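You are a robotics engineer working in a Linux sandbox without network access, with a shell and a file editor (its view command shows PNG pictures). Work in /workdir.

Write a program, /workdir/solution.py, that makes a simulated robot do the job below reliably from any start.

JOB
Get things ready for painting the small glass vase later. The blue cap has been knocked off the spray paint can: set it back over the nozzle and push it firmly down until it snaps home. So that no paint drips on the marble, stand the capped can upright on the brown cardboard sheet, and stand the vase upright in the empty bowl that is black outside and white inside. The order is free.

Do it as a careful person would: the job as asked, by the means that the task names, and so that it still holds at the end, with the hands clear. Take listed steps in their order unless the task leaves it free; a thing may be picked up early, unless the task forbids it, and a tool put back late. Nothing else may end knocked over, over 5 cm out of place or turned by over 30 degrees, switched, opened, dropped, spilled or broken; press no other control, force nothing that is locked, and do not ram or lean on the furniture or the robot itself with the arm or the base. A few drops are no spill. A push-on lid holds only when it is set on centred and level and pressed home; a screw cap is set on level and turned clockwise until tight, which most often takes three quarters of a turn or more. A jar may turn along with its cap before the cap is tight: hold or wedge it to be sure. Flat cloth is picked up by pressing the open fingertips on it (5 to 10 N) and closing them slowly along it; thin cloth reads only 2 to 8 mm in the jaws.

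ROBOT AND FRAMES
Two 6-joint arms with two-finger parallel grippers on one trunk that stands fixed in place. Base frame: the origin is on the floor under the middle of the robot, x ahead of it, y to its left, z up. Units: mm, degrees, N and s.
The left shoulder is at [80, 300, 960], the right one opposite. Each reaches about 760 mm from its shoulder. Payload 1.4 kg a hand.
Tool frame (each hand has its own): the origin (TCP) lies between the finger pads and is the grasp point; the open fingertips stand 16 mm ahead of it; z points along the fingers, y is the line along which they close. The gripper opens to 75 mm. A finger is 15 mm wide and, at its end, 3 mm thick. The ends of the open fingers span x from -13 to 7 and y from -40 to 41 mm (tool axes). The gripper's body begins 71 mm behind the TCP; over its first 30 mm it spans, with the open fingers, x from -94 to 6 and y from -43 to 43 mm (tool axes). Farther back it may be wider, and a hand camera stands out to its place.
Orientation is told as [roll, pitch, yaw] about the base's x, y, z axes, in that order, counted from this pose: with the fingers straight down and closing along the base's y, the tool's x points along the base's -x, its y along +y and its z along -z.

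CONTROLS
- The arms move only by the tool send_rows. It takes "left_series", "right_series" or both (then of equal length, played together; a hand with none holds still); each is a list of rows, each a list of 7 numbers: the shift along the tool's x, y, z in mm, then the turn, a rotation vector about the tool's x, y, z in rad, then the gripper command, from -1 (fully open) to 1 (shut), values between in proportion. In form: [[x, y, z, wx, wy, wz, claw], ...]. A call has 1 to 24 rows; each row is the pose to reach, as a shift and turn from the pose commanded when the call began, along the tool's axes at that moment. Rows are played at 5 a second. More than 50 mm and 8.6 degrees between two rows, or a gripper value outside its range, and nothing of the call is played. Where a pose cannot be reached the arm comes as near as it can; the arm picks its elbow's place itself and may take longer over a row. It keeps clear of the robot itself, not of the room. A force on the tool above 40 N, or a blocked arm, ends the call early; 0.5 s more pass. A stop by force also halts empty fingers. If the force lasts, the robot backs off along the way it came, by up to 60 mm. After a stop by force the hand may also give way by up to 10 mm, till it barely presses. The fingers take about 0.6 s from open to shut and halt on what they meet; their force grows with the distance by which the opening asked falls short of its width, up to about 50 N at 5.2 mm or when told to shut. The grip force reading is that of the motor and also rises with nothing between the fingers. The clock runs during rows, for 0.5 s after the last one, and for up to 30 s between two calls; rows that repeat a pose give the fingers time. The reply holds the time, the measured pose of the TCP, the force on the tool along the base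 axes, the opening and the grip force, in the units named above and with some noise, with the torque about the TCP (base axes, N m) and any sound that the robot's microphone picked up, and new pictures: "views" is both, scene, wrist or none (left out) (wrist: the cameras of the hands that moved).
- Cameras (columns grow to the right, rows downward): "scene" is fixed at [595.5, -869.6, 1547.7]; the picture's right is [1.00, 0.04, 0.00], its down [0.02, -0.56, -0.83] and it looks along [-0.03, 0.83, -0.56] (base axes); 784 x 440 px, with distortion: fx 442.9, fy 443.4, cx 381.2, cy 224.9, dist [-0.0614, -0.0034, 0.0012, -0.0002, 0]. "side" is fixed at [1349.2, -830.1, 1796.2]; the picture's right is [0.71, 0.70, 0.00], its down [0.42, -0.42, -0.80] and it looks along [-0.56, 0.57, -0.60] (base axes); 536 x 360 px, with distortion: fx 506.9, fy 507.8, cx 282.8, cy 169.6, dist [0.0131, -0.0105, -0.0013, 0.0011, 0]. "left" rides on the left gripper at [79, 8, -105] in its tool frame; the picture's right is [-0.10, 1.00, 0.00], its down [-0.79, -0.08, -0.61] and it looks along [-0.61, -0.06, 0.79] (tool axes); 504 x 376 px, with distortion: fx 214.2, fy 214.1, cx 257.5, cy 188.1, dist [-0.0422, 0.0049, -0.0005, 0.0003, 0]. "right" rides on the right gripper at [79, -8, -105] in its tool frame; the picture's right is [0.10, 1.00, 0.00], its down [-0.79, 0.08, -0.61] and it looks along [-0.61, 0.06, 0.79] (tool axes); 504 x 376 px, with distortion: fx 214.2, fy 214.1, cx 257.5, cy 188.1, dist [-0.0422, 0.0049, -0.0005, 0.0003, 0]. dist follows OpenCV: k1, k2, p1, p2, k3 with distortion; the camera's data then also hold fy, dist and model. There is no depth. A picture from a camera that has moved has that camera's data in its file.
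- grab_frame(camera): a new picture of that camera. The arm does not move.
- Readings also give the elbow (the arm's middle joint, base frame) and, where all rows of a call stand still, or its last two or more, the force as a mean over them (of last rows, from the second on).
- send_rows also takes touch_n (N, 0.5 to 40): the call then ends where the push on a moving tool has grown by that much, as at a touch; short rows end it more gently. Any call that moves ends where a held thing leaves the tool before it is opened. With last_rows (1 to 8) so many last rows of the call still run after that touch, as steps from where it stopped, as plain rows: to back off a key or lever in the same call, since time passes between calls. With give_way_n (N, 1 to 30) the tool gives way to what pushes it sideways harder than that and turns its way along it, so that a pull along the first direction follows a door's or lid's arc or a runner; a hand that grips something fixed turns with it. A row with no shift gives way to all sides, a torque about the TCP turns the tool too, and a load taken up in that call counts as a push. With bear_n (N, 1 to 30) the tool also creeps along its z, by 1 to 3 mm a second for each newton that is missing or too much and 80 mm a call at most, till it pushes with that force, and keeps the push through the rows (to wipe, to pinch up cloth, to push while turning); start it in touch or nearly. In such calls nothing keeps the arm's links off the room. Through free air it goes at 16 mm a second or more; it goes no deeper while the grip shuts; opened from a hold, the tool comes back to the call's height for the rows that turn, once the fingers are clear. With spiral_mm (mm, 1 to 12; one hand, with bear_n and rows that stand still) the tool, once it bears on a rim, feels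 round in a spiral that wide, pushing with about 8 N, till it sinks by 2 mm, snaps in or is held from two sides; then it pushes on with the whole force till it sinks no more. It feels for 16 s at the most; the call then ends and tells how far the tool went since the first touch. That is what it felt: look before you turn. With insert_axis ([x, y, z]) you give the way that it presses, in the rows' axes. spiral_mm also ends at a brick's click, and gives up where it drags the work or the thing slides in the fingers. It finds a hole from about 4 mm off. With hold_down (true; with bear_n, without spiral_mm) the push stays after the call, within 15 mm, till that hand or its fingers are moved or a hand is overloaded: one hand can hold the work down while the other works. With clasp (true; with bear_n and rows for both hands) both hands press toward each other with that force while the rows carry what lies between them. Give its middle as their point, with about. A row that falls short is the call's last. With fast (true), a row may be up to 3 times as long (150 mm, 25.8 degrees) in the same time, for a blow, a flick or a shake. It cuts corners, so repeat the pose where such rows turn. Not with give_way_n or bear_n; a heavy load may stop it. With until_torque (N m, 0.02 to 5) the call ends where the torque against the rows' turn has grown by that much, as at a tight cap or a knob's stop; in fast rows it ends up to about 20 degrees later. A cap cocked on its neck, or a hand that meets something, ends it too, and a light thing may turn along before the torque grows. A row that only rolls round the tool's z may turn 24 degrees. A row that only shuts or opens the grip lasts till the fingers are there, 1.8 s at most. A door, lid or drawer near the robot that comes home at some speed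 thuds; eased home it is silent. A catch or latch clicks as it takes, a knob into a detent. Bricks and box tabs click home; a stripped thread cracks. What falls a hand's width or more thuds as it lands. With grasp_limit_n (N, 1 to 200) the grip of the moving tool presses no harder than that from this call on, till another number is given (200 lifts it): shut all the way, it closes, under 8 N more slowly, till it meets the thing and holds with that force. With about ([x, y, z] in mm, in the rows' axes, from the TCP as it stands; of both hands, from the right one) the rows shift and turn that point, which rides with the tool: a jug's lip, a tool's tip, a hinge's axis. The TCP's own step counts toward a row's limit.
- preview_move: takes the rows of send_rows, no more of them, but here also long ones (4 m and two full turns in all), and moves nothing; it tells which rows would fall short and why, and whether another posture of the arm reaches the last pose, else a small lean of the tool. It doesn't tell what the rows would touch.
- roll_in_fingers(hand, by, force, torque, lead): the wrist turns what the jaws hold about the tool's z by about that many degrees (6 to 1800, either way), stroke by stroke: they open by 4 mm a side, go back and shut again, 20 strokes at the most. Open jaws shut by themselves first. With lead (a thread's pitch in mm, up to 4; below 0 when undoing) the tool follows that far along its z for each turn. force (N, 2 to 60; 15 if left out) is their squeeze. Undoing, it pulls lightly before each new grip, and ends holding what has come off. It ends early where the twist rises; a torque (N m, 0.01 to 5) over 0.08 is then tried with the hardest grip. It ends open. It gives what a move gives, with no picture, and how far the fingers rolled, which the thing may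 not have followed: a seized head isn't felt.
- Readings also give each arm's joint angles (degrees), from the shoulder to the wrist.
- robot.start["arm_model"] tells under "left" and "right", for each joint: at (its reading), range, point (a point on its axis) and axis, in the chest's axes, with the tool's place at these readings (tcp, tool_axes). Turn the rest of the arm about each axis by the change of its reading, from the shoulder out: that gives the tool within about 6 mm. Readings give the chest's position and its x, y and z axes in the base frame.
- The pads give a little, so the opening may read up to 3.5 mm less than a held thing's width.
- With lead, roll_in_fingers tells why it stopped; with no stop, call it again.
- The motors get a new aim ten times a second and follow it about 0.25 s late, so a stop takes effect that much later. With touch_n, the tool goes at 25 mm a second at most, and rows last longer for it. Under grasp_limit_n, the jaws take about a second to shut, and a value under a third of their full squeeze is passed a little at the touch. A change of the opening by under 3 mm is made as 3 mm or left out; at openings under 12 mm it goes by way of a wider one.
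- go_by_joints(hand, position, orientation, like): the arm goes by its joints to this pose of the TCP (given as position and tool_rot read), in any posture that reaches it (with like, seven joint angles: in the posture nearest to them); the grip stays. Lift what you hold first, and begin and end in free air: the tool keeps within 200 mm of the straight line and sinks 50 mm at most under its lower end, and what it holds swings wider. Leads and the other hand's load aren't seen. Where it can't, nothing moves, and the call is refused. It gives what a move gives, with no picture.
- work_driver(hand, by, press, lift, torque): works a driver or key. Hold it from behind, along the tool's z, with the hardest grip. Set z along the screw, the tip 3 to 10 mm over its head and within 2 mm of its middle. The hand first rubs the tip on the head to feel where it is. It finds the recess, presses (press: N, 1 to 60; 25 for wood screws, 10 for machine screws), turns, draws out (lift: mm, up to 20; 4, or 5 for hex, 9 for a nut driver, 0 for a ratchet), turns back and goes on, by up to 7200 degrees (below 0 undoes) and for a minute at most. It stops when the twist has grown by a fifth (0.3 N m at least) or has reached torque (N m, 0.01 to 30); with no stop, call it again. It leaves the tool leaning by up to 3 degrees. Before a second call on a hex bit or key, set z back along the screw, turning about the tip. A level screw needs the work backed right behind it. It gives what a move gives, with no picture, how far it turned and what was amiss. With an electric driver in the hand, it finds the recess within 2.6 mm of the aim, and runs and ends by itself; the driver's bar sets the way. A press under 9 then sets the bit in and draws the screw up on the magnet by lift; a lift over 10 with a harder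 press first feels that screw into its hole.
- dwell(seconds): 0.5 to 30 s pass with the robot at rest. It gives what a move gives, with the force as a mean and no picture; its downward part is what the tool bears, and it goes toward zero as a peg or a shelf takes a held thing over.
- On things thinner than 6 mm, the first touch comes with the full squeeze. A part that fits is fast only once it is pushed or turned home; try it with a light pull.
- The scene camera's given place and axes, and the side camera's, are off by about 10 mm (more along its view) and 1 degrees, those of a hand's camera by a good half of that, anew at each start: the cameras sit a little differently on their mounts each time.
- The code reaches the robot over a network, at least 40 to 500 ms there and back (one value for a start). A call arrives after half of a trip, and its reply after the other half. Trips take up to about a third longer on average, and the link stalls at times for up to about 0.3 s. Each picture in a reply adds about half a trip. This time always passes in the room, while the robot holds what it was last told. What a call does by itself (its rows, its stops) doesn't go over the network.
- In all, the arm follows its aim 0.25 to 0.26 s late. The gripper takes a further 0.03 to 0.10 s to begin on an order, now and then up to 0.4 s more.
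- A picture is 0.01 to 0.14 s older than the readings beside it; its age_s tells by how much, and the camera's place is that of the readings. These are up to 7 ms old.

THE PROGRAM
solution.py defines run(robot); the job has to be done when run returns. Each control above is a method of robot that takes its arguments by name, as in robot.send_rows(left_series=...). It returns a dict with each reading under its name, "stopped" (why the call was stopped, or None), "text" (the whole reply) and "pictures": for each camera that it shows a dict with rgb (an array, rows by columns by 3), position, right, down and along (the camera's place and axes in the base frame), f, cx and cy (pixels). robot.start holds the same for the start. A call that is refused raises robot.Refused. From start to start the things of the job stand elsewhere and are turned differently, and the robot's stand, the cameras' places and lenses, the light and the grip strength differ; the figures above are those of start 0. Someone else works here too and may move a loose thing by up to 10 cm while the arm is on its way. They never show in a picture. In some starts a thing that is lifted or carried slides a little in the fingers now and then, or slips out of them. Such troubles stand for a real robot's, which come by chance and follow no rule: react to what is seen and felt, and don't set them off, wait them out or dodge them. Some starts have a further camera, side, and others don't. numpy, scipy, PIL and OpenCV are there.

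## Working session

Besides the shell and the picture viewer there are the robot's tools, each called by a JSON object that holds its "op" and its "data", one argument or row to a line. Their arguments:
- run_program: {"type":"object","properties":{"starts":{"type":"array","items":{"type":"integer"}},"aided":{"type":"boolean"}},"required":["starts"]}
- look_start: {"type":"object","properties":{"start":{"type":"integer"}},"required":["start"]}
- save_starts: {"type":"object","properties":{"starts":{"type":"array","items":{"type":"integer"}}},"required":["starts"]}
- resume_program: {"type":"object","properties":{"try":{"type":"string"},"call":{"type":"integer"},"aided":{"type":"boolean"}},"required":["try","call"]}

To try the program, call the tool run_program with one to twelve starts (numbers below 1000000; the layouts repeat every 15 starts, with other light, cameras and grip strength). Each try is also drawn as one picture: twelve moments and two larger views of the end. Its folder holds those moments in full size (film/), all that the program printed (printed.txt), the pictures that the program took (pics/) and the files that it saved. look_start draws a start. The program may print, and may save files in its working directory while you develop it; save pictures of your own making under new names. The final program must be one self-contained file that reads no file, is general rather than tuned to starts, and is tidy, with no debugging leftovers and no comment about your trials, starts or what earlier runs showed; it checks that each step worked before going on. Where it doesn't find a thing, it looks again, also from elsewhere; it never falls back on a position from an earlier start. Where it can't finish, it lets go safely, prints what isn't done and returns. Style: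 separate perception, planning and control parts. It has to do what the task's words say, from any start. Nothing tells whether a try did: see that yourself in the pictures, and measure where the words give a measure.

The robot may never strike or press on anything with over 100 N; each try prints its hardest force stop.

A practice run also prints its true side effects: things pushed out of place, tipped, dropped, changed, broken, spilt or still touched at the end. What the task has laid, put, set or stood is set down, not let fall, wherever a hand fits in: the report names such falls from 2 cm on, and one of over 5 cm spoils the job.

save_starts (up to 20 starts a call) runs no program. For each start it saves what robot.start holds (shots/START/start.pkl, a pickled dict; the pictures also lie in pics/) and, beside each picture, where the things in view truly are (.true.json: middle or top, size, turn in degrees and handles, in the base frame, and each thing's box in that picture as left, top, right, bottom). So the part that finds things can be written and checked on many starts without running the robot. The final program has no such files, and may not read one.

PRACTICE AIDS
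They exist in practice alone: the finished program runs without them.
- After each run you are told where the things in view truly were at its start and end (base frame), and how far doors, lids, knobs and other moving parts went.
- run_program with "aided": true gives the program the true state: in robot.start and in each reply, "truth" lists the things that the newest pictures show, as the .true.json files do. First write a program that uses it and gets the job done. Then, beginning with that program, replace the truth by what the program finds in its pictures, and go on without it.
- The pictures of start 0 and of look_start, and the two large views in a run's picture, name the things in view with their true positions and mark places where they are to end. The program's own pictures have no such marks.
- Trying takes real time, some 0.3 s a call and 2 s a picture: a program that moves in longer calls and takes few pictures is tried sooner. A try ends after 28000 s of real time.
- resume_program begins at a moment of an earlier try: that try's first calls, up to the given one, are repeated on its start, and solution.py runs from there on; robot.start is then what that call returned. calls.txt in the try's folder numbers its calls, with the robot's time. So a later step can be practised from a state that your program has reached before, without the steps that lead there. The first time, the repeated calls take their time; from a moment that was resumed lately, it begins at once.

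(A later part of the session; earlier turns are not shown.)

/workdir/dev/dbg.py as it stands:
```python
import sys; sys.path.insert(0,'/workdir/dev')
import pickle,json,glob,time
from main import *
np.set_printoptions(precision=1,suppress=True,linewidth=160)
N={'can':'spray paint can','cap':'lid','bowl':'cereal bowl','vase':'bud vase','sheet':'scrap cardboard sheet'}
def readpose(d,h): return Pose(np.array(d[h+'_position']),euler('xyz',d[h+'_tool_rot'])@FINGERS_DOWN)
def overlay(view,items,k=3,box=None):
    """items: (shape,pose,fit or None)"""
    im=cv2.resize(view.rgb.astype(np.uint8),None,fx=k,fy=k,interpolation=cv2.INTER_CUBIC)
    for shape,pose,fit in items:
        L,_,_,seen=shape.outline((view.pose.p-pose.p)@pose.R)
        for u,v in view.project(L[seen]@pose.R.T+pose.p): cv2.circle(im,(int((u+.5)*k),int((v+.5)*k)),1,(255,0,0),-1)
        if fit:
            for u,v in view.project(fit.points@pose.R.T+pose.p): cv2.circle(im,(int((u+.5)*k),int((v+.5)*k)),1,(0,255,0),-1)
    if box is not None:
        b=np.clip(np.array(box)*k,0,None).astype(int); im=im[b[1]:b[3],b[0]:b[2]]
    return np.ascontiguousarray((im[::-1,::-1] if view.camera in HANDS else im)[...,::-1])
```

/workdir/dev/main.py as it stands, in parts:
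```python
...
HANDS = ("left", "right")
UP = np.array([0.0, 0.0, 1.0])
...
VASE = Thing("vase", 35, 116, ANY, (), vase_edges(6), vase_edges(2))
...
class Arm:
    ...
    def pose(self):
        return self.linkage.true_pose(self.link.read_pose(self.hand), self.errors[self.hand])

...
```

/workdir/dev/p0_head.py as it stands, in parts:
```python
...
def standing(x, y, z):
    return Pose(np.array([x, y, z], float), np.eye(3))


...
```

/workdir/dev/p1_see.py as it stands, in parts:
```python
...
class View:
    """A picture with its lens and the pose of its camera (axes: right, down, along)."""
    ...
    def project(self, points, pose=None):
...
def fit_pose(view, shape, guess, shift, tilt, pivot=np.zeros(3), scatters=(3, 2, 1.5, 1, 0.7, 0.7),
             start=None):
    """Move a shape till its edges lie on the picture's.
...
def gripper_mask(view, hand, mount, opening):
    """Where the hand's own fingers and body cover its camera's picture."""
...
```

```bash
cd /workdir; cat runs/015_start4/trace.txt | sed 's/np.float64//g; s/array//g' | cut -c1-200
```

```text
 survey  [call 0 t 0 cpu 1]
   rise left [call 0 t 0 cpu 1]
   rise right [call 5 t 7.6 cpu 1]
  cal 909.6 {'left': ([-0.3, -0.6,  0.3,  3.1, -0.9, -2.6,  6.7, -3.8, -0.8]), 'right': ([-0.8, -0.9,  1. ,  1.7, -0.7, -0.8,  3.5,  2.5,  0. ])} [('can', ([ 521.7, -157.8]), 'true [531.0, -155.0] f')
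  search sheet [ 535.2 -347.1  906.8] true [545.0, -345.0] foot 910.0 tilt 0
  search vase [555.   72.  909.6] true [561.0, 76.0] foot 910.0 tilt 0
 move_can  [ 535.3 -347.2  910.3] [call 30 t 36.5 cpu 53]
 fetch  can [ 535.3 -347.2  910.3] 28 [call 30 t 36.5 cpu 53]
   fetch right can right p65 a17 [call 30 t 36.5 cpu 54]
    v8 spot can 3.2 sup 0.97 [ 524.2 -155.9  907.7] true [531.0, -155.0] foot 910.0 tilt 0
    v9 spot can 0.8 sup 0.94 [ 525.  -156.1  908. ] true [531.0, -155.0] foot 910.0 tilt 0
    v10 spot can 1.5 sup 0.95 [ 525.8 -157.4  909.2] true [531.0, -155.0] foot 910.0 tilt 0
    v11 spot can 0.6 sup 0.91 [ 525.9 -158.   910.1] true [531.0, -155.0] foot 910.0 tilt 0
    v12 spot can 0.7 sup 0.74 [ 525.7 -158.7  910.6] true [531.0, -155.0] foot 910.0 tilt 0
    lifted w 4.0 bias [-0.  -0.   0.2 -0.3 -0.  -0. ]
    v13 in_hand can sup 0.74 [ 522.6 -158.3  934. ] lean [0.8 0.1] [-0.4  0.6  0.1] o 65.0 true [529.0, -156.0] foot 930.0 tilt 1
    v14 in_hand can sup 0.84 [ 538.6 -347.9  936.1] lean [-1.2  0.5] [ 1.  -0.2 -2.9] o 65.0 true [543.0, -344.0] foot 933.0 tilt 1
   set_down right right p65 a-6 [ 535.3 -347.2  910.3] [call 55 t 99.0 cpu 55]
    push 1.5 [-0.2 -0.3 -1.4]
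    push 0.0 [ 0.1 -0.   0.5]
    v15 spot can 1.6 sup 0.90 [ 537.  -346.5  912.7] true [544.0, -345.0] foot 913.0 tilt 0
   park right [call 62 t 109.6 cpu 55]
 put_cap_on  [call 64 t 113.5 cpu 55]
 fetch  cap [ 537.  -346.5 1068.2] 50.5 [call 64 t 113.5 cpu 55]
   fetch right cap right p50 a35 [call 64 t 113.5 cpu 55]
    v16 spot cap 2.8 sup 1.00 [464.4 -23.9 909.1] true [470.0, -20.0] foot 910.0 tilt 0
    v17 spot cap 1.8 sup 1.00 [465.6 -22.5 909.4] true [470.0, -20.0] foot 910.0 tilt 0
    v18 spot cap 1.7 sup 0.99 [465.3 -20.8 910.4] true [470.0, -20.0] foot 910.0 tilt 0
    v19 spot cap 0.5 sup 1.00 [465.  -21.2 911.2] true [470.0, -20.0] foot 910.0 tilt 0
    v20 spot cap 2.4 sup 1.00 [466.1 -23.3 912.6] true [470.0, -20.0] foot 910.0 tilt 0
    lifted w 0.8 bias [0.  0.  0.1 0.  0.1 0. ]
    v21 in_hand cap sup 0.81 [466.  -21.  941.2] lean [-1.8 -0.8] [-0.7 -2.  -1.6] o 57.0 true [470.0, -18.0] foot 937.0 tilt 2
    v22 in_hand cap sup 0.78 [ 457.  -338.5 1121.4] lean [-1.  -0.1] [-1.6  0.2 -1. ] o 59.8 true [464.0, -336.0] foot 1120.0 tilt 2
    v22 spot can 2.1 sup 0.94 [ 535.  -347.1  914.3] true [544.0, -345.0] foot 913.0 tilt 0
    v23 in_hand cap sup 0.82 [ 534.1 -346.2 1122. ] lean [ 0.2 -0.1] [-0.5  0.3 -0. ] o 59.8 true [543.0, -344.0] foot 1119.0 tilt 1
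    v23 spot can None sup 0.00 [ 535.  -347.1  914.3] true [544.0, -345.0] foot 913.0 tilt 0
    v24 in_hand cap sup 1.00 [ 536.7 -347.8 1097.6] lean [-0.9  0.4] [0.7 0.7 0.3] o 63.4 true [544.0, -345.0] foot 1095.0 tilt 1
    v24 spot can 1.4 sup 0.93 [ 536.3 -347.5  915.5] true [544.0, -345.0] foot 913.0 tilt 0
    v25 in_hand cap sup 0.99 [ 536.8 -347.9 1085.8] lean [-0.2  0.1] [-0.1 -0.  -0.1] o 63.4 true [545.0, -345.0] foot 1084.0 tilt 0
    v25 spot can 0.5 sup 0.96 [ 535.8 -347.4  915.9] true [544.0, -345.0] foot 913.0 tilt 0
    v26 in_hand cap sup 1.00 [ 536.4 -346.7 1075.1] lean [0.2 0. ] [ 0.  0. -0.] o 63.4 true [544.0, -345.0] foot 1073.0 tilt 0
    v26 spot can 0.8 sup 0.93 [ 535.9 -346.6  916.1] true [544.0, -345.0] foot 913.0 tilt 0
   set_down right right p49 a-6 [ 535.9 -346.6 1071.6] [call 107 t 167.4 cpu 57]
    push 1.5 [-0.1  1.3 -1.3]
    push 0.0 [ 0.1 -1.2  0.5]
    v27 spot can 0.9 sup 0.94 [ 535.  -346.2  914. ] true [544.0, -345.0] foot 913.0 tilt 0
    cap_on_can True [ 535.7 -346.5 1068.5] lean [0.3 0.3] true [544.0, -345.0] foot 1069.0 tilt 0
 press_cap  [call 114 t 178.0 cpu 58]
    v28 spot can 1.7 sup 0.94 [ 536.6 -346.8  913.3] true [544.0, -345.0] foot 913.0 tilt 0
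    v29 spot can 1.2 sup 0.90 [ 536.3 -345.6  914.7] true [544.0, -345.0] foot 913.0 tilt 0
   >> 125 197.0 ['heard: snap']
    push 24.0 [-1.6  0.5 -1.8]
PRINT pressed 24 ['heard: snap']
    v30 spot can 1.8 sup 0.94 [ 534.9 -346.7  913.9] true [544.0, -345.0] foot 913.0 tilt 0
    cap_on_can True [ 534.2 -346.5 1067.9] lean [ 0.2 -0.4] true [544.0, -345.0] foot 1068.0 tilt 0
PRINT seated True
   park right [call 130 t 204.7 cpu 58]
 move_vase  [call 132 t 207.8 cpu 58]
 fetch  vase [542.  250.9 921.6] 76.0 [call 132 t 207.8 cpu 58]
   fetch left vase left p65 a-25 [call 132 t 207.8 cpu 58]
    v31 spot vase 86.4 sup 0.63 [587.9  -7.9 907.4] true [577.0, 4.0] foot 910.0 tilt 0
PRINT the vase is 86 mm from where it was
   park left [call 138 t 218.3 cpu 59]
 move_vase  [call 140 t 222.3 cpu 59]
 fetch  vase [542.  250.9 921.6] 76.0 [call 140 t 222.3 cpu 59]
   fetch left vase left p65 a-30 [call 140 t 222.3 cpu 59]
    v32 spot vase 2.1 sup 0.63 [588.1  -5.8 907.5] true [577.0, 4.0] foot 910.0 tilt 0
    v33 spot vase 13.8 sup 0.58 [601.1 -10.3 907.4] true [577.0, 4.0] foot 910.0 tilt 0
    v34 spot vase 12.9 sup 0.58 [588.8  -6.5 908.8] true [577.0, 4.0] foot 910.0 tilt 0
    v35 spot vase 3.2 sup 0.57 [591.9  -5.4 908.9] true [577.0, 4.0] foot 910.0 tilt 0
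    v36 spot vase None sup 0.50 [591.9  -5.4 908.9] true [577.0, 4.0] foot 910.0 tilt 0
PRINT the vase is not where it was
   park left [call 165 t 254.6 cpu 63]
 move_vase  [call 167 t 259.9 cpu 63]
 fetch  vase [542.  250.9 921.6] 76.0 [call 167 t 259.9 cpu 63]
  search vase [568.    1.  909.6] true [577.0, 4.0] foot 910.0 tilt 0
   fetch left vase left p65 a-30 [call 187 t 279.5 cpu 85]
    v45 spot vase 13.2 sup 0.74 [581.   -1.2 908.3] true [577.0, 4.0] foot 910.0 tilt 0
    v46 spot vase 16.2 sup 0.60 [593.5 -11.5 907.1] true [577.0, 4.0] foot 910.0 tilt 0
    v47 spot vase 11.1 sup 0.59 [583.3  -7.3 911.2] true [577.0, 4.0] foot 910.0 tilt 0
    v48 spot vase 8.5 sup 0.72 [578.8  -0.1 914. ] true [577.0, 4.0] foot 910.0 tilt 0
    v49 spot vase 3.2 sup 0.54 [578.4   3.  915. ] true [577.0, 4.0] foot 910.0 tilt 0
    lifted w 1.5 bias [ 0.   0.2 -0.2  0.2  0.1  0. ]
    v50 in_hand vase sup 0.59 [576.3   3.3 943.9] lean [-0.4 -1.9] [-2.6  2.6  1.1] o 35.8 true [578.0, 3.0] foot 936.0 tilt 0
    v51 in_hand vase sup 0.61 [471.2 256.9 997.9] lean [0.3 0.7] [-1.7 -0.6 -0. ] o 35.8 true [475.0, 260.0] foot 995.0 tilt 2
    v51 spot bowl 2.1 sup 0.69 [543.9 252.  910.5] true [548.0, 254.0] foot 910.0 tilt 0
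    v52 in_hand vase sup 0.61 [ 547.5  252.3 1000.6] lean [-1.4  0.4] [ 1.3 -0.3 -0. ] o 35.8 true [550.0, 254.0] foot 996.0 tilt 2
    v52 spot bowl 2.1 sup 0.71 [544.2 254.1 911.8] true [548.0, 254.0] foot 910.0 tilt 0
    v53 in_hand vase sup 0.51 [540.8 257.  944.5] lean [ 1.5 -1.1] [-5.4  2.2 -1.5] o 35.8 true [549.0, 256.0] foot 942.0 tilt 1
    v53 spot bowl 1.1 sup 0.87 [543.2 254.5 912.2] true [548.0, 254.0] foot 910.0 tilt 0
   set_down left left p66 a-6 [543.2 254.5 924.2] [call 222 t 351.2 cpu 89]
    push 1.5 [-3.8 -1.  -6. ]
    push 1.5 [-0.7  0.2 -1.1]
    push 0.0 [0.4 0.5 0.7]
   park left [call 231 t 365.1 cpu 89]
END can: true [544.0, -345.0] foot 913.0 tilt 0; cap: true [544.0, -345.0] foot 1068.0 tilt 0; bowl: true [548.0, 254.0] foot 910.0 tilt 0; vase: true [555.0, 253.0] foot 918.0 tilt 0; sheet: true [54
```

```bash
cd /workdir/dev; cat > tv.py <<'E'
from dbg import *
def load(run):
    import glob
    d=pickle.load(open(glob.glob(f'/workdir/runs/{run}*')[0]+'/trace.pkl','rb')); V=[]
    for r in d['views']:
        v=View(r['camera'],r['pic'],r['read']); v.pose=r['pose']; v.r=r
        if v.camera in HANDS: v.gripper=gripper_mask(v,v.camera,r['mount'],r['opening'])
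        V.append(v)
    return V,d
def tpos(v,n):
    t=v.r['truth'][n]; return np.array([*t['centre'][:2],t['foot_top_z'][0]])
def crop(v,p,items,H=116,k=3,m=14,size=None):
    uv=v.project(np.array([p+[x,y,z] for x in(-36,36) for y in(-36,36) for z in(0,H)])); b=np.r_[uv.min(0)-m,uv.max(0)+m]
    im=overlay(v,items,k,b)
    if size: s=size/im.shape[0]; im=cv2.resize(im,None,fx=s,fy=s,interpolation=cv2.INTER_AREA if s<1 else cv2.INTER_CUBIC)[:size]
    return im
def grid(rows):
    rows=[np.hstack([cv2.copyMakeBorder(i,0,max(j.shape[0] for j in r)-i.shape[0],0,3,cv2.BORDER_CONSTANT) for i in r]) for r in rows]; W=max(r.shape[1] for r in rows)
    return np.vstack([cv2.copyMakeBorder(r,0,3,0,W-r.shape[1],cv2.BORDER_CONSTANT) for r in rows])
E
cat > t14.py <<'E'
from tv import *
V,d=load('015')
A=[];B=[]
for i in(45,46,47,48,49):
    v=V[i]; p=tpos(v,'vase')+[-1,-1,4]; f=fit_pose(v,VASE.fine,standing(*p),(8,8,3),.7,58*UP); print(i,f.support,f.pose.p)
    A.append(crop(v,p,[],size=420,k=4)); B.append(crop(v,p,[(VASE.fine,f.pose,f)],size=420,k=4))
cv2.imwrite('/workdir/pics/m.png',grid([A,B]))
E
python t14.py
```

```text
45 0.6706349206349206 [581.6  -2.2 910.5]
46 0.6639676113360324 [584.   -3.1 912. ]
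47 0.6775510204081633 [576.4   0.1 914.2]
48 0.7095435684647303 [574.8   0.7 915.6]
49 0.48132780082987553 [576.6   2.5 915.5]
```

View /workdir/pics/m.png

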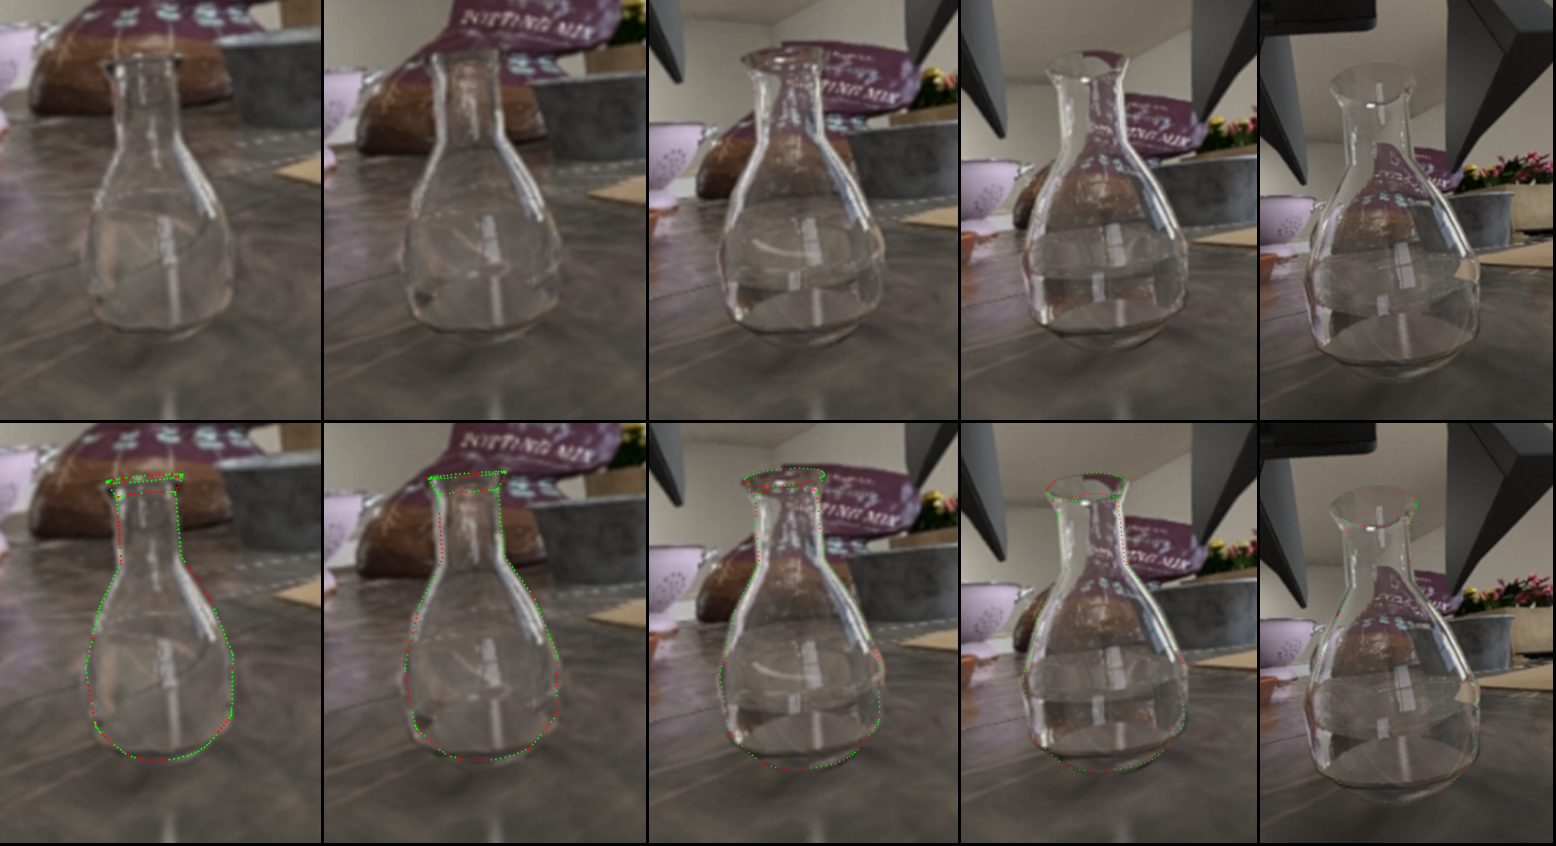

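```bash
cd /workdir/dev; wc -l p*.py trace.py; cat p0_head.py p1_see.py
```

```text
  162 p0_head.py
  410 p1_see.py
   58 p2_cal.py
   91 p2_scene.py
  162 p3_plan.py
  140 p4_ctl.py
  244 p5_job.py
    9 plot.py
   58 trace.py
 1334 total
"""Cap the spray can, stand it on the cardboard sheet and stand the glass vase in the bowl.

The parts, in order: geometry, perception, planning, control and the job itself.
Units are mm, degrees, N and s; places are in the robot's base frame.
"""
from collections import namedtuple
from functools import cached_property

import cv2
import numpy as np
from scipy.ndimage import gaussian_filter1d
from scipy.optimize import least_squares
from scipy.spatial.transform import Rotation

# ======================================================================================
# Geometry
# ======================================================================================

HANDS = ("left", "right")
UP = np.array([0.0, 0.0, 1.0])
FINGERS_DOWN = np.diag([-1.0, 1.0, -1.0])
MIRROR = np.diag([1.0, -1.0, 1.0])

Pose = namedtuple("Pose", "p R")


def unit(v):
    return v / (np.linalg.norm(v, axis=-1, keepdims=True) + 1e-12)


def turn(rotation_vector):
    return Rotation.from_rotvec(rotation_vector).as_matrix()


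def turn_of(matrix):
    return Rotation.from_matrix(matrix).as_rotvec()


def euler(axes, angles):
    return Rotation.from_euler(axes, angles, degrees=True).as_matrix()


def heading(azimuth):
    return np.array([np.cos(np.radians(azimuth)), np.sin(np.radians(azimuth)), 0.0])


def tool_axes(azimuth, pitch):
    """Level jaws, the fingers raised from straight down by `pitch` towards `azimuth`."""
    return euler("ZY", [azimuth, -pitch]) @ FINGERS_DOWN


def righting(axis):
    """The smallest turn that makes `axis` point up."""
    w = np.cross(axis, UP)
    return turn(unit(w) * np.arctan2(np.linalg.norm(w), axis[2]))


def lean(pose):
    return np.degrees(np.arccos(np.clip(pose.R[2, 2], -1, 1)))


def gap(a, b):
    """Distance as seen from above."""
    return np.hypot(a[0] - b[0], a[1] - b[1])


def compose(outer, inner):
    return Pose(outer.p + outer.R @ inner.p, outer.R @ inner.R)


def relative(frame, pose):
    return Pose((pose.p - frame.p) @ frame.R, frame.R.T @ pose.R)


def between(a, b, share):
    return Pose(a.p + share * (b.p - a.p), turn(share * turn_of(b.R @ a.R.T)) @ a.R)


def shifted(pose, by):
    return Pose(pose.p + by, pose.R)


def angle_between(a, b):
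    return np.degrees(np.linalg.norm(turn_of(a.R.T @ b.R)))


def standing(x, y, z):
    return Pose(np.array([x, y, z], float), np.eye(3))


def upright(pose, height):
    """The upright pose that shares the point at `height` on its z axis with `pose`."""
    return standing(*(pose.p + height * (pose.R[:, 2] - UP)))


def azimuth_of(direction):
    return np.degrees(np.arctan2(direction[1], direction[0]))


class Linkage:
    """One arm's kinematics; the left arm is the mirror image of the right."""

    BASE = np.array([60.0, -300.0, 960.0])
    SHOULDER, UPPER_ARM, FOREARM, WRIST, FOREARM_BEND = 20.0, 264.0, 252.3, 74.0, 13.76
    TCP = np.array([43.9, 0.0, 166.2])
    LOW = np.array([-90.0, -55.0, 20.0, -88.0, 2.0, -118.0])
    HIGH = np.array([90.0, 118.0, 160.0, 88.0, 178.0, 118.0])
    STIFFNESS = np.array([80.0, 80.0, 80.0, 10.0, 10.0, 10.0])  # N m per rad

    def __init__(self, hand):
        self.flip = MIRROR if hand == "left" else np.eye(3)
        self.base = self.flip @ self.BASE

    def forward(self, q):
        upper, fore = np.radians([q[1], q[1] + q[2] - self.FOREARM_BEND])
        reach = self.SHOULDER + self.UPPER_ARM * np.sin(upper) + self.FOREARM * np.sin(fore)
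        rise = self.UPPER_ARM * np.cos(upper) + self.FOREARM * np.cos(fore)
        wrist = euler("ZY", [q[0], q[1] + q[2] + q[3] - 180])
        R = wrist @ euler("XZ", [90 - q[4], -q[5]]) @ FINGERS_DOWN
        p = self.BASE + reach * heading(q[0]) + rise * UP - self.WRIST * wrist[:, 2] + R @ self.TCP
        return Pose(self.flip @ p, self.flip @ R @ self.flip)

    def inverse(self, pose):
        """Joint angles for a pose; beyond the arm's length those of the stretched arm."""
        R = self.flip @ pose.R @ self.flip
        centre = self.flip @ pose.p - R @ self.TCP - self.BASE
        yaw = np.degrees(np.arctan2(centre[1], centre[0]))
        in_plane = euler("z", -yaw) @ R @ FINGERS_DOWN
        pitch, swing, roll = Rotation.from_matrix(in_plane).as_euler("YXZ", degrees=True)
        x = np.hypot(*centre[:2]) - self.SHOULDER + self.WRIST * np.sin(np.radians(pitch))
        z = centre[2] + self.WRIST * np.cos(np.radians(pitch))
        a, b = self.UPPER_ARM, self.FOREARM
        bend = np.arccos(np.clip((x * x + z * z - a * a - b * b) / (2 * a * b), -1, 1))
        shoulder = np.degrees(np.arctan2(x, z) - np.arctan2(b * np.sin(bend), a + b * np.cos(bend)))
        elbow = np.degrees(bend) + self.FOREARM_BEND
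        return np.array([yaw, shoulder, elbow, pitch + 180 - shoulder - elbow, 90 - swing, -roll])

    def slack(self, pose):
        """Degrees left to the nearest joint stop; negative where the pose is out of reach."""
        q = self.inverse(pose)
        return min((q - self.LOW).min(), (self.HIGH - q).min())

    def give(self, q, point, force):
        """Degrees by which the soft joints yield to `force` on `point` (tool frame)."""
        places = [pose.p + pose.R @ point for pose in map(self.forward, q + 0.01 * np.eye(7, 6))]
        levers = (np.array(places[:6]) - places[6]) / np.radians(0.01) / 1000
        return np.degrees(levers @ force / self.STIFFNESS)

    def true_pose(self, read, error):
        """Where the tool is, given its reading and the arm's error (6 joint offsets, 3 shifts)."""
        q = self.inverse(read)
        ideal, bent = self.forward(q), self.forward(q + error[:6])
        return Pose(read.p + bent.p - ideal.p + error[6:], bent.R)

    def reading_for(self, pose, error):
        """What the arm reads when the tool truly is at `pose`."""
        return self.true_pose(Pose(pose.p - error[6:], pose.R), np.r_[-error[:6], 0, 0, 0])


LINKAGE = {hand: Linkage(hand) for hand in HANDS}


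# ======================================================================================
# Perception: pictures, shapes, and fitting the one to the other
# ======================================================================================

BLUE, BRIGHT, DARK, BROWN, ANY = range(5)  # what lies on the inner side of an edge
COLOUR_MIX = np.array([[-3, 0, 3], [1, 1, 1], [-1, -1, -1], [2.5, 2, -3], [0, 0, 0]]) / 3


def sample(image, uv):
    """Interpolated values of an image at an array of pixel positions."""
    flat = uv.reshape(-1, 2).astype(np.float32)
    padded = np.concatenate([flat, np.zeros((-len(flat) % 1024 + 1024, 2), np.float32)])
    values = cv2.remap(image, padded.reshape(-1, 1024, 2), None, cv2.INTER_LINEAR,
                       borderMode=cv2.BORDER_REPLICATE)
    return values.reshape(len(padded), -1)[:len(flat)].reshape(uv.shape[:-1] + image.shape[2:])


class View:
    """A picture with its lens and the pose of its camera (axes: right, down, along)."""

    def __init__(self, camera, picture, read=None):
        self.camera = camera
        self.rgb = np.asarray(picture["rgb"], np.float32)
        self.size = np.array(self.rgb.shape[1::-1])
        self.focal = np.array([picture["f"], picture.get("fy", picture["f"])])
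        self.centre = np.array([picture["cx"], picture["cy"]])
        self.lens = np.array(picture.get("dist", np.zeros(5)), float)
        axes = np.array([picture["right"], picture["down"], picture["along"]], float).T
        self.stated = Pose(np.array(picture["position"], float), turn(turn_of(axes)))
        self.pose = self.stated
        self.read = read  # a hand camera's tool pose, as the arm read it
        self.gripper = None  # mask of the hand's own gripper in its picture

    def project(self, points, pose=None):
        eye, axes = pose or self.pose
        local = (points - eye) @ axes
        depth = np.maximum(local[..., 2], 1e-3)
        x, y = np.clip(local[..., 0] / depth, -2, 2), np.clip(local[..., 1] / depth, -2, 2)
        k1, k2, p1, p2, k3 = self.lens
        r2 = x * x + y * y
        radial = 1 + r2 * (k1 + r2 * (k2 + r2 * k3))
        bent = [x * radial + 2 * p1 * x * y + p2 * (r2 + 2 * x * x),
                y * radial + 2 * p2 * x * y + p1 * (r2 + 2 * y * y)]
        return np.stack(bent, -1) * self.focal + self.centre

    def shows(self, points, uv):
        """Which points are inside the picture and not behind the hand's own gripper."""
        inside = ((uv > 3) & (uv < self.size - 4)).all(-1)
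        if self.gripper is None:
            return inside
        beyond = (points - self.pose.p) @ self.pose.R[:, 2] > 150
        return inside & ~(beyond & (sample(self.gripper, uv) > 0))

    def pixels_per_mm(self, point):
        return self.focal[0] / max((point - self.pose.p) @ self.pose.R[:, 2], 80.0)

    @cached_property
    def colours(self):
        """For each colour an image that steps by about 1 at its edges, and where it shows."""
        r, g, b = np.moveaxis(cv2.GaussianBlur(self.rgb, (0, 0), 0.8), -1, 0)
        cool = (b - r) / (b + r + 20)
        pale = np.minimum(np.minimum(r, g), b)
        brown = (np.clip((-cool - 0.03) / 0.08, 0, 1) * np.clip((cool + 0.36) / 0.06, 0, 1)
                 * np.clip((g - 65) / 25, 0, 1) * (g > 0.7 * r))
        return {BLUE: (cool / 0.2, cool > 0.13),
                BRIGHT: (np.log(pale + 15) / 0.6, (pale > 70) & (abs(cool) < 0.16)),
                BROWN: (brown, brown > 0.5)}

    def grain(self, blur):
        """The direction of lines at each pixel, as cosine and sine of twice their normal's angle."""
        smooth = cv2.GaussianBlur(self.rgb, (0, 0), 0.6)
        gx, gy = (cv2.Scharr(smooth, -1, *order) / 32 for order in ((1, 0), (0, 1)))
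        xx, yy, xy = (cv2.GaussianBlur(v.mean(-1), (0, 0), 0.7) for v in (gx * gx, gy * gy, gx * gy))
        direction = np.stack([xx - yy, 2 * xy], -1) / (xx + yy + 6)[..., None]
        return cv2.GaussianBlur(direction, (0, 0), blur)


class Lathe:
    """The edges that a round thing shows: side outlines, and circles about its z axis."""

    SIDE, CORNER, PAINT, RIM = range(4)

    def __init__(self, spacing):
        self.spacing, self.rows = spacing, []

    def side(self, z0, r0, z1, r1, colour):
        slope = np.arctan2(r0 - r1, z1 - z0)
        count = max(1, round(np.hypot(z1 - z0, r1 - r0) / self.spacing))
        for t in (np.arange(count) + 0.5) / count:
            for sign in (-1, 1):
                self.rows.append((self.SIDE, z0 + t * (z1 - z0), r0 + t * (r1 - r0), sign,
                                  slope, slope, slope, colour))
        return self

    def circle(self, kind, z, r, outward, colour, below=0.0, above=0.0):
        """`outward`, `below` and `above`: slopes of the edge's outer side and of the walls there."""
        count = round(2 * np.pi * r / self.spacing)
        for angle in (np.arange(count) + 0.5) / count * 2 * np.pi:
            self.rows.append((kind, z, r, angle, below, above, outward, colour))
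        return self

    def body(self, profile, colour):
        """The whole outline of a profile of (height, radius) pairs."""
        z, r = np.array(profile, float).T
        slopes = np.r_[-np.pi / 2, np.arctan2(-np.diff(r), np.diff(z)), np.pi / 2]
        for i, (below, above) in enumerate(zip(slopes, slopes[1:])):
            if above > below:
                self.circle(self.CORNER, z[i], r[i], (below + above) / 2, colour, below, above)
            if i:
                self.side(z[i - 1], r[i - 1], z[i], r[i], colour)
        return self

    def band(self, z0, z1, r, colour):
        self.circle(self.PAINT, z0, r, -np.pi / 2, colour).circle(self.PAINT, z1, r, np.pi / 2, colour)
        return self.side(z0 + 1, r, z1 - 1, r, colour)

    @cached_property
    def columns(self):
        return np.array(self.rows).T

    @cached_property
    def colour(self):
        return self.columns[7].astype(int)

    def outline(self, eye):
        """Points, tangents, outward directions and visibility of the edges, for one or many eyes."""
        kind, z, r, angle, below, above, outward, _ = self.columns
        distance, height = np.hypot(eye[..., :1], eye[..., 1:2]) + 1e-6, eye[..., 2:] - z
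        is_side = kind == self.SIDE
        grazing = (r - np.tan(below * is_side) * height) / distance
        angle = np.where(is_side, angle * np.arccos(np.clip(grazing, -1, 1)), angle)
        across, length = distance * np.cos(angle) - r, np.hypot(distance, height)
        lower, upper = ((np.cos(s) * across + np.sin(s) * height) / length for s in (below, above))
        seen = np.select([is_side, kind == self.CORNER, kind == self.PAINT],
                         [abs(grazing) < 1, lower * upper < 0, lower > 0.12], True)
        angle = angle + np.arctan2(eye[..., 1:2], eye[..., :1])
        radial = np.stack([np.cos(angle), np.sin(angle), np.zeros_like(angle)], -1)
        upward = UP * np.cos(below)[:, None] - radial * np.sin(below)[:, None]
        return (radial * r[:, None] + UP * z[:, None],
                np.where(is_side[:, None], upward, np.cross(UP, radial)),
                radial * np.cos(outward)[:, None] + UP * np.sin(outward)[:, None], seen)


class Pinched:
    """The edges of a shape that is pressed narrower along its y axis."""

    def __init__(self, shape, share):
        self.shape, self.scale, self.colour = shape, np.array([1, share, 1]), shape.colour

    def outline(self, eye):
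        points, tangents, outward, seen = self.shape.outline(eye / self.scale)
        return points * self.scale, tangents * self.scale, outward / self.scale, seen


class Wire:
    """The edges of a thing whose outline is a fixed set of lines, with its outside to their right."""

    def __init__(self, lines, eye, colour, spacing):
        points, tangents = [], []
        for line in map(np.array, lines):
            for a, b in zip(line, line[1:]):
                count = max(1, int(np.linalg.norm(b - a) / spacing))
                points += [a + (b - a) * (k + 0.5) / count for k in range(count)]
                tangents += [b - a] * count
        self.points, self.tangents = np.array(points), np.array(tangents)
        self.outward = np.cross(self.points - eye, self.tangents)
        self.colour = np.full(len(points), colour)

    def outline(self, eye):
        return self.points, self.tangents, self.outward, np.ones(len(self.points), bool)


Thing = namedtuple("Thing", "name radius height colour anchors coarse fine")

CAN_RADIUS, CAN_BANDS = 32.87, ((7.9, 25.0), (128.5, 148.1))
CAP_SEAT = 155.5  # height of the cap's edge on the can
BOWL_FLOOR = 12.0
CAP_PROFILE = ((0, 33.75), (42.5, 32.55), (46.2, 30.4))
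VASE_PROFILE = ((0, 22), (10, 31.5), (33, 34.3), (58, 26.5), (78, 14.3), (108, 14.3), (116, 18.8))
BOWL_RIM = (68.0, 73.9)
SHEET_SIZE = np.array([360.0, 300.0, 3.5])
COUNTER_HEIGHT = 910.0


def can_edges(spacing, label=False):
    shape = Lathe(spacing)
    for band in CAN_BANDS:
        shape.band(*band, CAN_RADIUS, BLUE)
    if label:
        shape.side(CAN_BANDS[0][1] + 3, CAN_RADIUS, CAN_BANDS[1][0] - 3, CAN_RADIUS, ANY)
    return shape


def vase_edges(spacing):
    return Lathe(spacing).body(VASE_PROFILE[:-1], ANY).side(
        *VASE_PROFILE[-2], *VASE_PROFILE[-1], ANY).circle(Lathe.RIM, *VASE_PROFILE[-1], 0, ANY)


def sheet_edges(spacing):
    corners = np.array([(1, 1), (-1, 1), (-1, -1), (1, -1), (1, 1)]) * SHEET_SIZE[:2] / 2
    return Wire([np.c_[corners, np.full(5, SHEET_SIZE[2])]], 1e4 * UP, BROWN, spacing)


def finger_lines(hand, opening):
    """The outline of the fingers and of the slide in front of them, in the tool frame."""
    finger = [(-37.3, 1.2, -22.8), (-5.5, -0.2, 13), (7.3, 0.5, 15.2), (7.3, 2.9, 12.1), (7.3, 7.2, -13.3)]
    shift = np.array([0, opening / 2, 0])
    plain = (np.array(finger + [(7.3, 24.9, -55.3), (7.3, 25.1, -63), (-18.5, 25.1, -63)]) + shift) @ MIRROR
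    sliding = np.array(finger + [(6.9, 23.2, -51.1), (5.2, 24.5, -71)])[::-1] + shift
    slide = np.array([(7.4, -3, -65.1), (7.4, -25, -65.1)]) + shift
    lines = [plain, sliding, slide]
    return lines if hand == "left" else [line[::-1] @ MIRROR for line in lines]


CAN = Thing("can", 33, 192, BLUE, (16, 138), can_edges(8), can_edges(2, label=True))
CAP = Thing("cap", 34, 46, BLUE, (23,), *(Lathe(s).body(CAP_PROFILE, BLUE) for s in (7, 2)))
BOWL = Thing("bowl", 75, 68, BRIGHT, (68,),
             *(Lathe(s).circle(Lathe.RIM, *BOWL_RIM, 0, BRIGHT) for s in (12, 4)))
VASE = Thing("vase", 35, 116, ANY, (), vase_edges(6), vase_edges(2))
SHEET = Thing("sheet", 180, 4, BROWN, (), sheet_edges(25), sheet_edges(8))

Fit = namedtuple("Fit", "pose support points pixels normals weights")


def edge_normals(view, points, tangents, outward):
    """Unit normals, in the picture, of edges given in space; they point away from the thing."""
    normal = np.cross(points - view.pose.p, tangents)
    normal = normal * np.sign((normal * outward).sum(-1, keepdims=True))
    return unit(normal @ view.pose.R[:, :2])


def nearest_edges(view, uv, normals, colour, scatter):
    """How far along each normal the likeliest edge lies, and how strong it is."""
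    span = 2.5 * scatter + 2
    steps = np.arange(-span, span + 0.01, 0.5)
    line, sideways = uv[:, None] + steps[:, None] * normals[:, None], normals[:, None, ::-1] * [1, -1]
    profile = sum(sample(view.rgb, line + k * sideways) for k in (-0.7, 0, 0.7)) / 3
    drop = -2 * gaussian_filter1d(profile, 1.4, axis=1, order=1, mode="nearest")
    drop = np.where((colour == ANY)[:, None], np.sqrt((drop ** 2).mean(-1)),
                    (drop * COLOUR_MIX[colour][:, None]).sum(-1))
    before, here, after = drop[:, :-2], drop[:, 1:-1], drop[:, 2:]
    merit = here * ((here > before) & (here >= after) & (here > 0))
    merit *= np.exp(-0.5 * (steps[1:-1] / (1.5 * scatter)) ** 2)
    pick = np.arange(len(uv)), merit.argmax(1)
    bend = np.minimum(before[pick] - 2 * here[pick] + after[pick], -1e-6)
    offset = steps[1:-1][pick[1]] + np.clip(0.25 * (before[pick] - after[pick]) / bend, -0.5, 0.5)
    return offset, np.where(merit[pick] > 0, here[pick], 0)


def fit_pose(view, shape, guess, shift, tilt, pivot=np.zeros(3), scatters=(3, 2, 1.5, 1, 0.7, 0.7),
             start=None):
    """Move a shape till its edges lie on the picture's.

    `shift` (mm) and `tilt` (degrees, about `pivot`) tell how well `guess` is known. The support of
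    the result is the share of the edges in view that were found.
    """
    prior = np.diag(np.r_[np.broadcast_to(shift, 3), np.radians(np.broadcast_to(tilt, 3))] ** -2.0)
    p, R = start or guess
    for scatter in scatters:
        local, tangents, outward, seen = shape.outline((view.pose.p - p) @ R)
        points = local @ R.T + p
        uv = view.project(points)
        shown = seen & view.shows(points, uv)
        if shown.sum() < max(10, 0.3 * seen.sum()):
            return None
        points, uv = points[shown], uv[shown]
        normals = edge_normals(view, points, tangents[shown] @ R.T, outward[shown] @ R.T)
        offset, strength = nearest_edges(view, uv, normals, shape.colour[shown], scatter)
        centre = p + R @ pivot
        by_shift = np.stack([((view.project(points + 0.1 * e) - uv) * normals).sum(-1) / 0.1
                             for e in np.eye(3)], -1)
        jacobian = np.c_[by_shift, np.cross(points - centre, by_shift)]
        strayed = np.r_[centre - guess.p - guess.R @ pivot, turn_of(R @ guess.R.T)]
        miss = offset
        for _ in range(3):
            weights = strength ** 2 / (strength ** 2 + 36) / (1 + (miss / scatter) ** 2) ** 2
            weighted = jacobian.T * weights / max(scatter, 1) ** 2
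            step = np.linalg.solve(weighted @ jacobian + prior, weighted @ offset - prior @ strayed)
            miss = offset - jacobian @ step
        R = turn(step[3:]) @ R
        p = centre + step[:3] - R @ pivot
    found = (abs(miss) < 1) & (strength > 4)
    return Fit(Pose(p, R), found.mean(), local[shown][found],
               (uv + offset[:, None] * normals)[found], normals[found], weights[found])


def outline_scores(view, thing, places, step, axes=np.eye(3)):
    """How well the picture shows the thing's outline at each place: about 0 for not, up to 1."""
    blur = max(0.5, 0.5 * step * view.pixels_per_mm(places.mean(0)))
    image = view.grain(blur) if thing.colour == ANY else view.colours[thing.colour][0]
    scores = []
    for chunk in np.array_split(places, 1 + len(places) // 1500):
        local, tangents, outward, seen = thing.coarse.outline((view.pose.p - chunk) @ axes)
        points = local @ axes.T + chunk[:, None]
        uv = view.project(points)
        normals = edge_normals(view, points, tangents @ axes.T, outward @ axes.T)
        if thing.colour == ANY:
            nx, ny = np.moveaxis(normals, -1, 0)
            match = (sample(image, uv) * np.stack([nx * nx - ny * ny, 2 * nx * ny], -1)).sum(-1)
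        else:
            across = (1.2 + blur) * normals
            match = np.clip(sample(image, uv - across) - sample(image, uv + across), -1, 1)
        shown = seen & view.shows(points, uv)
        scores.append((match * shown).sum(-1) / np.maximum(shown.sum(-1), 0.7 * seen.sum(-1) + 1))
    return np.concatenate(scores)


def lattice(low, high, step, heights):
    """Places `step` apart between two corners (x, y), at each of the heights."""
    xs, ys = (np.arange(a, b + step / 2, step) for a, b in zip(low, high))
    return np.stack(np.meshgrid(xs, ys, heights, indexing="ij"), -1).reshape(-1, 3)


def peaks(places, scores, count, apart):
    """Indices of the best places, no two of them closer than `apart`."""
    scores, best = scores.copy(), []
    while len(best) < count and scores.max() > 0:
        best.append(scores.argmax())
        scores[np.linalg.norm(places - places[best[-1]], axis=1) < apart] = 0
    return best


def find_coloured(view, thing, low, high, level, doubt):
    """The best fit of an upright can, cap or bowl in an area, or None.

    `doubt` is how many degrees the camera's pose may be off.
    """
    middle = np.r_[(np.array(low) + high) / 2, level]
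    slack = np.radians(doubt) * np.linalg.norm(middle - view.pose.p)
    heights = level + np.linspace(-1, 1, 1 + 2 * int(slack / 12 + 0.3))[::-1] * slack * (slack > 8.4)
    step = np.clip(2.5 / view.pixels_per_mm(middle), 4, 7)
    places = lattice(low, high, step, heights)
    mask = view.colours[thing.colour][1].astype(np.float32)
    front = unit((view.pose.p - places) * [1, 1, 0]) * thing.radius * (thing is CAN)
    places = places[np.any([sample(mask, view.project(places + front + z * UP)) > 0.5
                            for z in thing.anchors], axis=0)]
    if not len(places):
        return None
    scores = outline_scores(view, thing, places, step)
    fits = [fit_pose(view, thing.fine, standing(*places[i]), (15, 15, 2 + slack / 2), 0.3 + doubt / 2,
                     pivot=UP * thing.height / 2)
            for i in peaks(places, scores, 4, 15) if scores[i] > 0.4]
    best = max(filter(None, fits), key=lambda fit: fit.support, default=None)
    return best if best and best.support > 0.55 else None


def find_glass(views, low, high, level, others):
    """Free places, best first, where the views together show the vase, each with its mean score."""
    def total(places, step):
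        return sum(outline_scores(view, VASE, places, step) for view in views) / len(views)

    places = lattice(low, high, 5, [level])
    for thing, place in others.items():
        places = places[gap(places.T, place) > thing.radius + 20]
    found = []
    for i in peaks(places, total(places, 5), 3, 25):
        near = lattice(places[i, :2] - 7, places[i, :2] + 7, 1, [level])
        scores = total(near, 1)
        found.append((scores.max(), near[scores.argmax()]))
    return sorted(found, key=lambda item: -item[0])


def fit_glass(view, low, high, level, others):
    """The best fit of the upright vase in an area of one near view, or None."""
    fits = [fit_pose(view, VASE.fine, standing(*place), (8, 8, 3), 0.7, VASE.height / 2 * UP)
            for score, place in find_glass([view], low, high, level, others) if score > 0.25]
    best = max(filter(None, fits), key=lambda fit: fit.support, default=None)
    return best if best and best.support > 0.5 else None


def find_sheet(views, low, high, level):
    """The cardboard's pose, with its x axis along the long side, or None."""
    places = lattice(low, high, 10, [level])
    inner = lattice((-100, -100), (100, 100), 50, [0])
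    share = [sample(view.colours[BROWN][0], view.project(places[:, None] + inner)).mean(-1)
             for view in views]
    places = places[np.max(share, axis=0) > 0.7]
    if not len(places):
        return None
    turns = [euler("z", angle) for angle in range(0, 180, 4)]
    scores = np.array([sum(outline_scores(view, SHEET, places, 10, axes) for view in views)
                       for axes in turns])
    which, where = np.unravel_index(scores.argmax(), scores.shape)
    guess = Pose(places[where], turns[which])
    fits = [fit_pose(view, SHEET.fine, guess, (10, 10, 2), (0.4, 0.4, 3)) for view in views]
    best = max(filter(None, fits), key=lambda fit: len(fit.points), default=None)
    return best.pose if best and best.support > 0.4 else None


def find_mount(view, hand, opening):
    """A hand camera's true pose in the tool frame, from the fingers in its picture, or None."""
    stated = view.pose = relative(view.read, view.stated)
    fingers = Wire(finger_lines(hand, opening), stated.p, DARK, 2.5)
    fits = [fit_pose(view, fingers, standing(0, 0, 0), 10, 0.6, stated.p, (12, 8, 6, 4, 3, 2, 1.5, 1, 1),
                     start=standing(*(depth * stated.R[:, 2]))) for depth in (-12, 0, 12)]
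    best = max(filter(None, fits), key=lambda fit: fit.support, default=None)
    return relative(best.pose, stated) if best and best.support > 0.75 else None


def gripper_mask(view, hand, mount, opening):
    """Where the hand's own fingers and body cover its camera's picture."""
    mask = np.zeros(view.rgb.shape[:2], np.float32)
    body = np.array([(7, -45, -65), (7, 45, -65), (7, 45, -100), (-90, 45, -100), (-90, -45, -100),
                     (7, -45, -100)], float)
    for part in finger_lines(hand, opening)[:2] + [body]:
        corners = np.round(view.project(part, mount)).astype(np.int32)
        cv2.fillConvexPoly(mask, cv2.convexHull(corners), 1.0)
    return cv2.dilate(mask, np.ones((5, 5), np.uint8))
```

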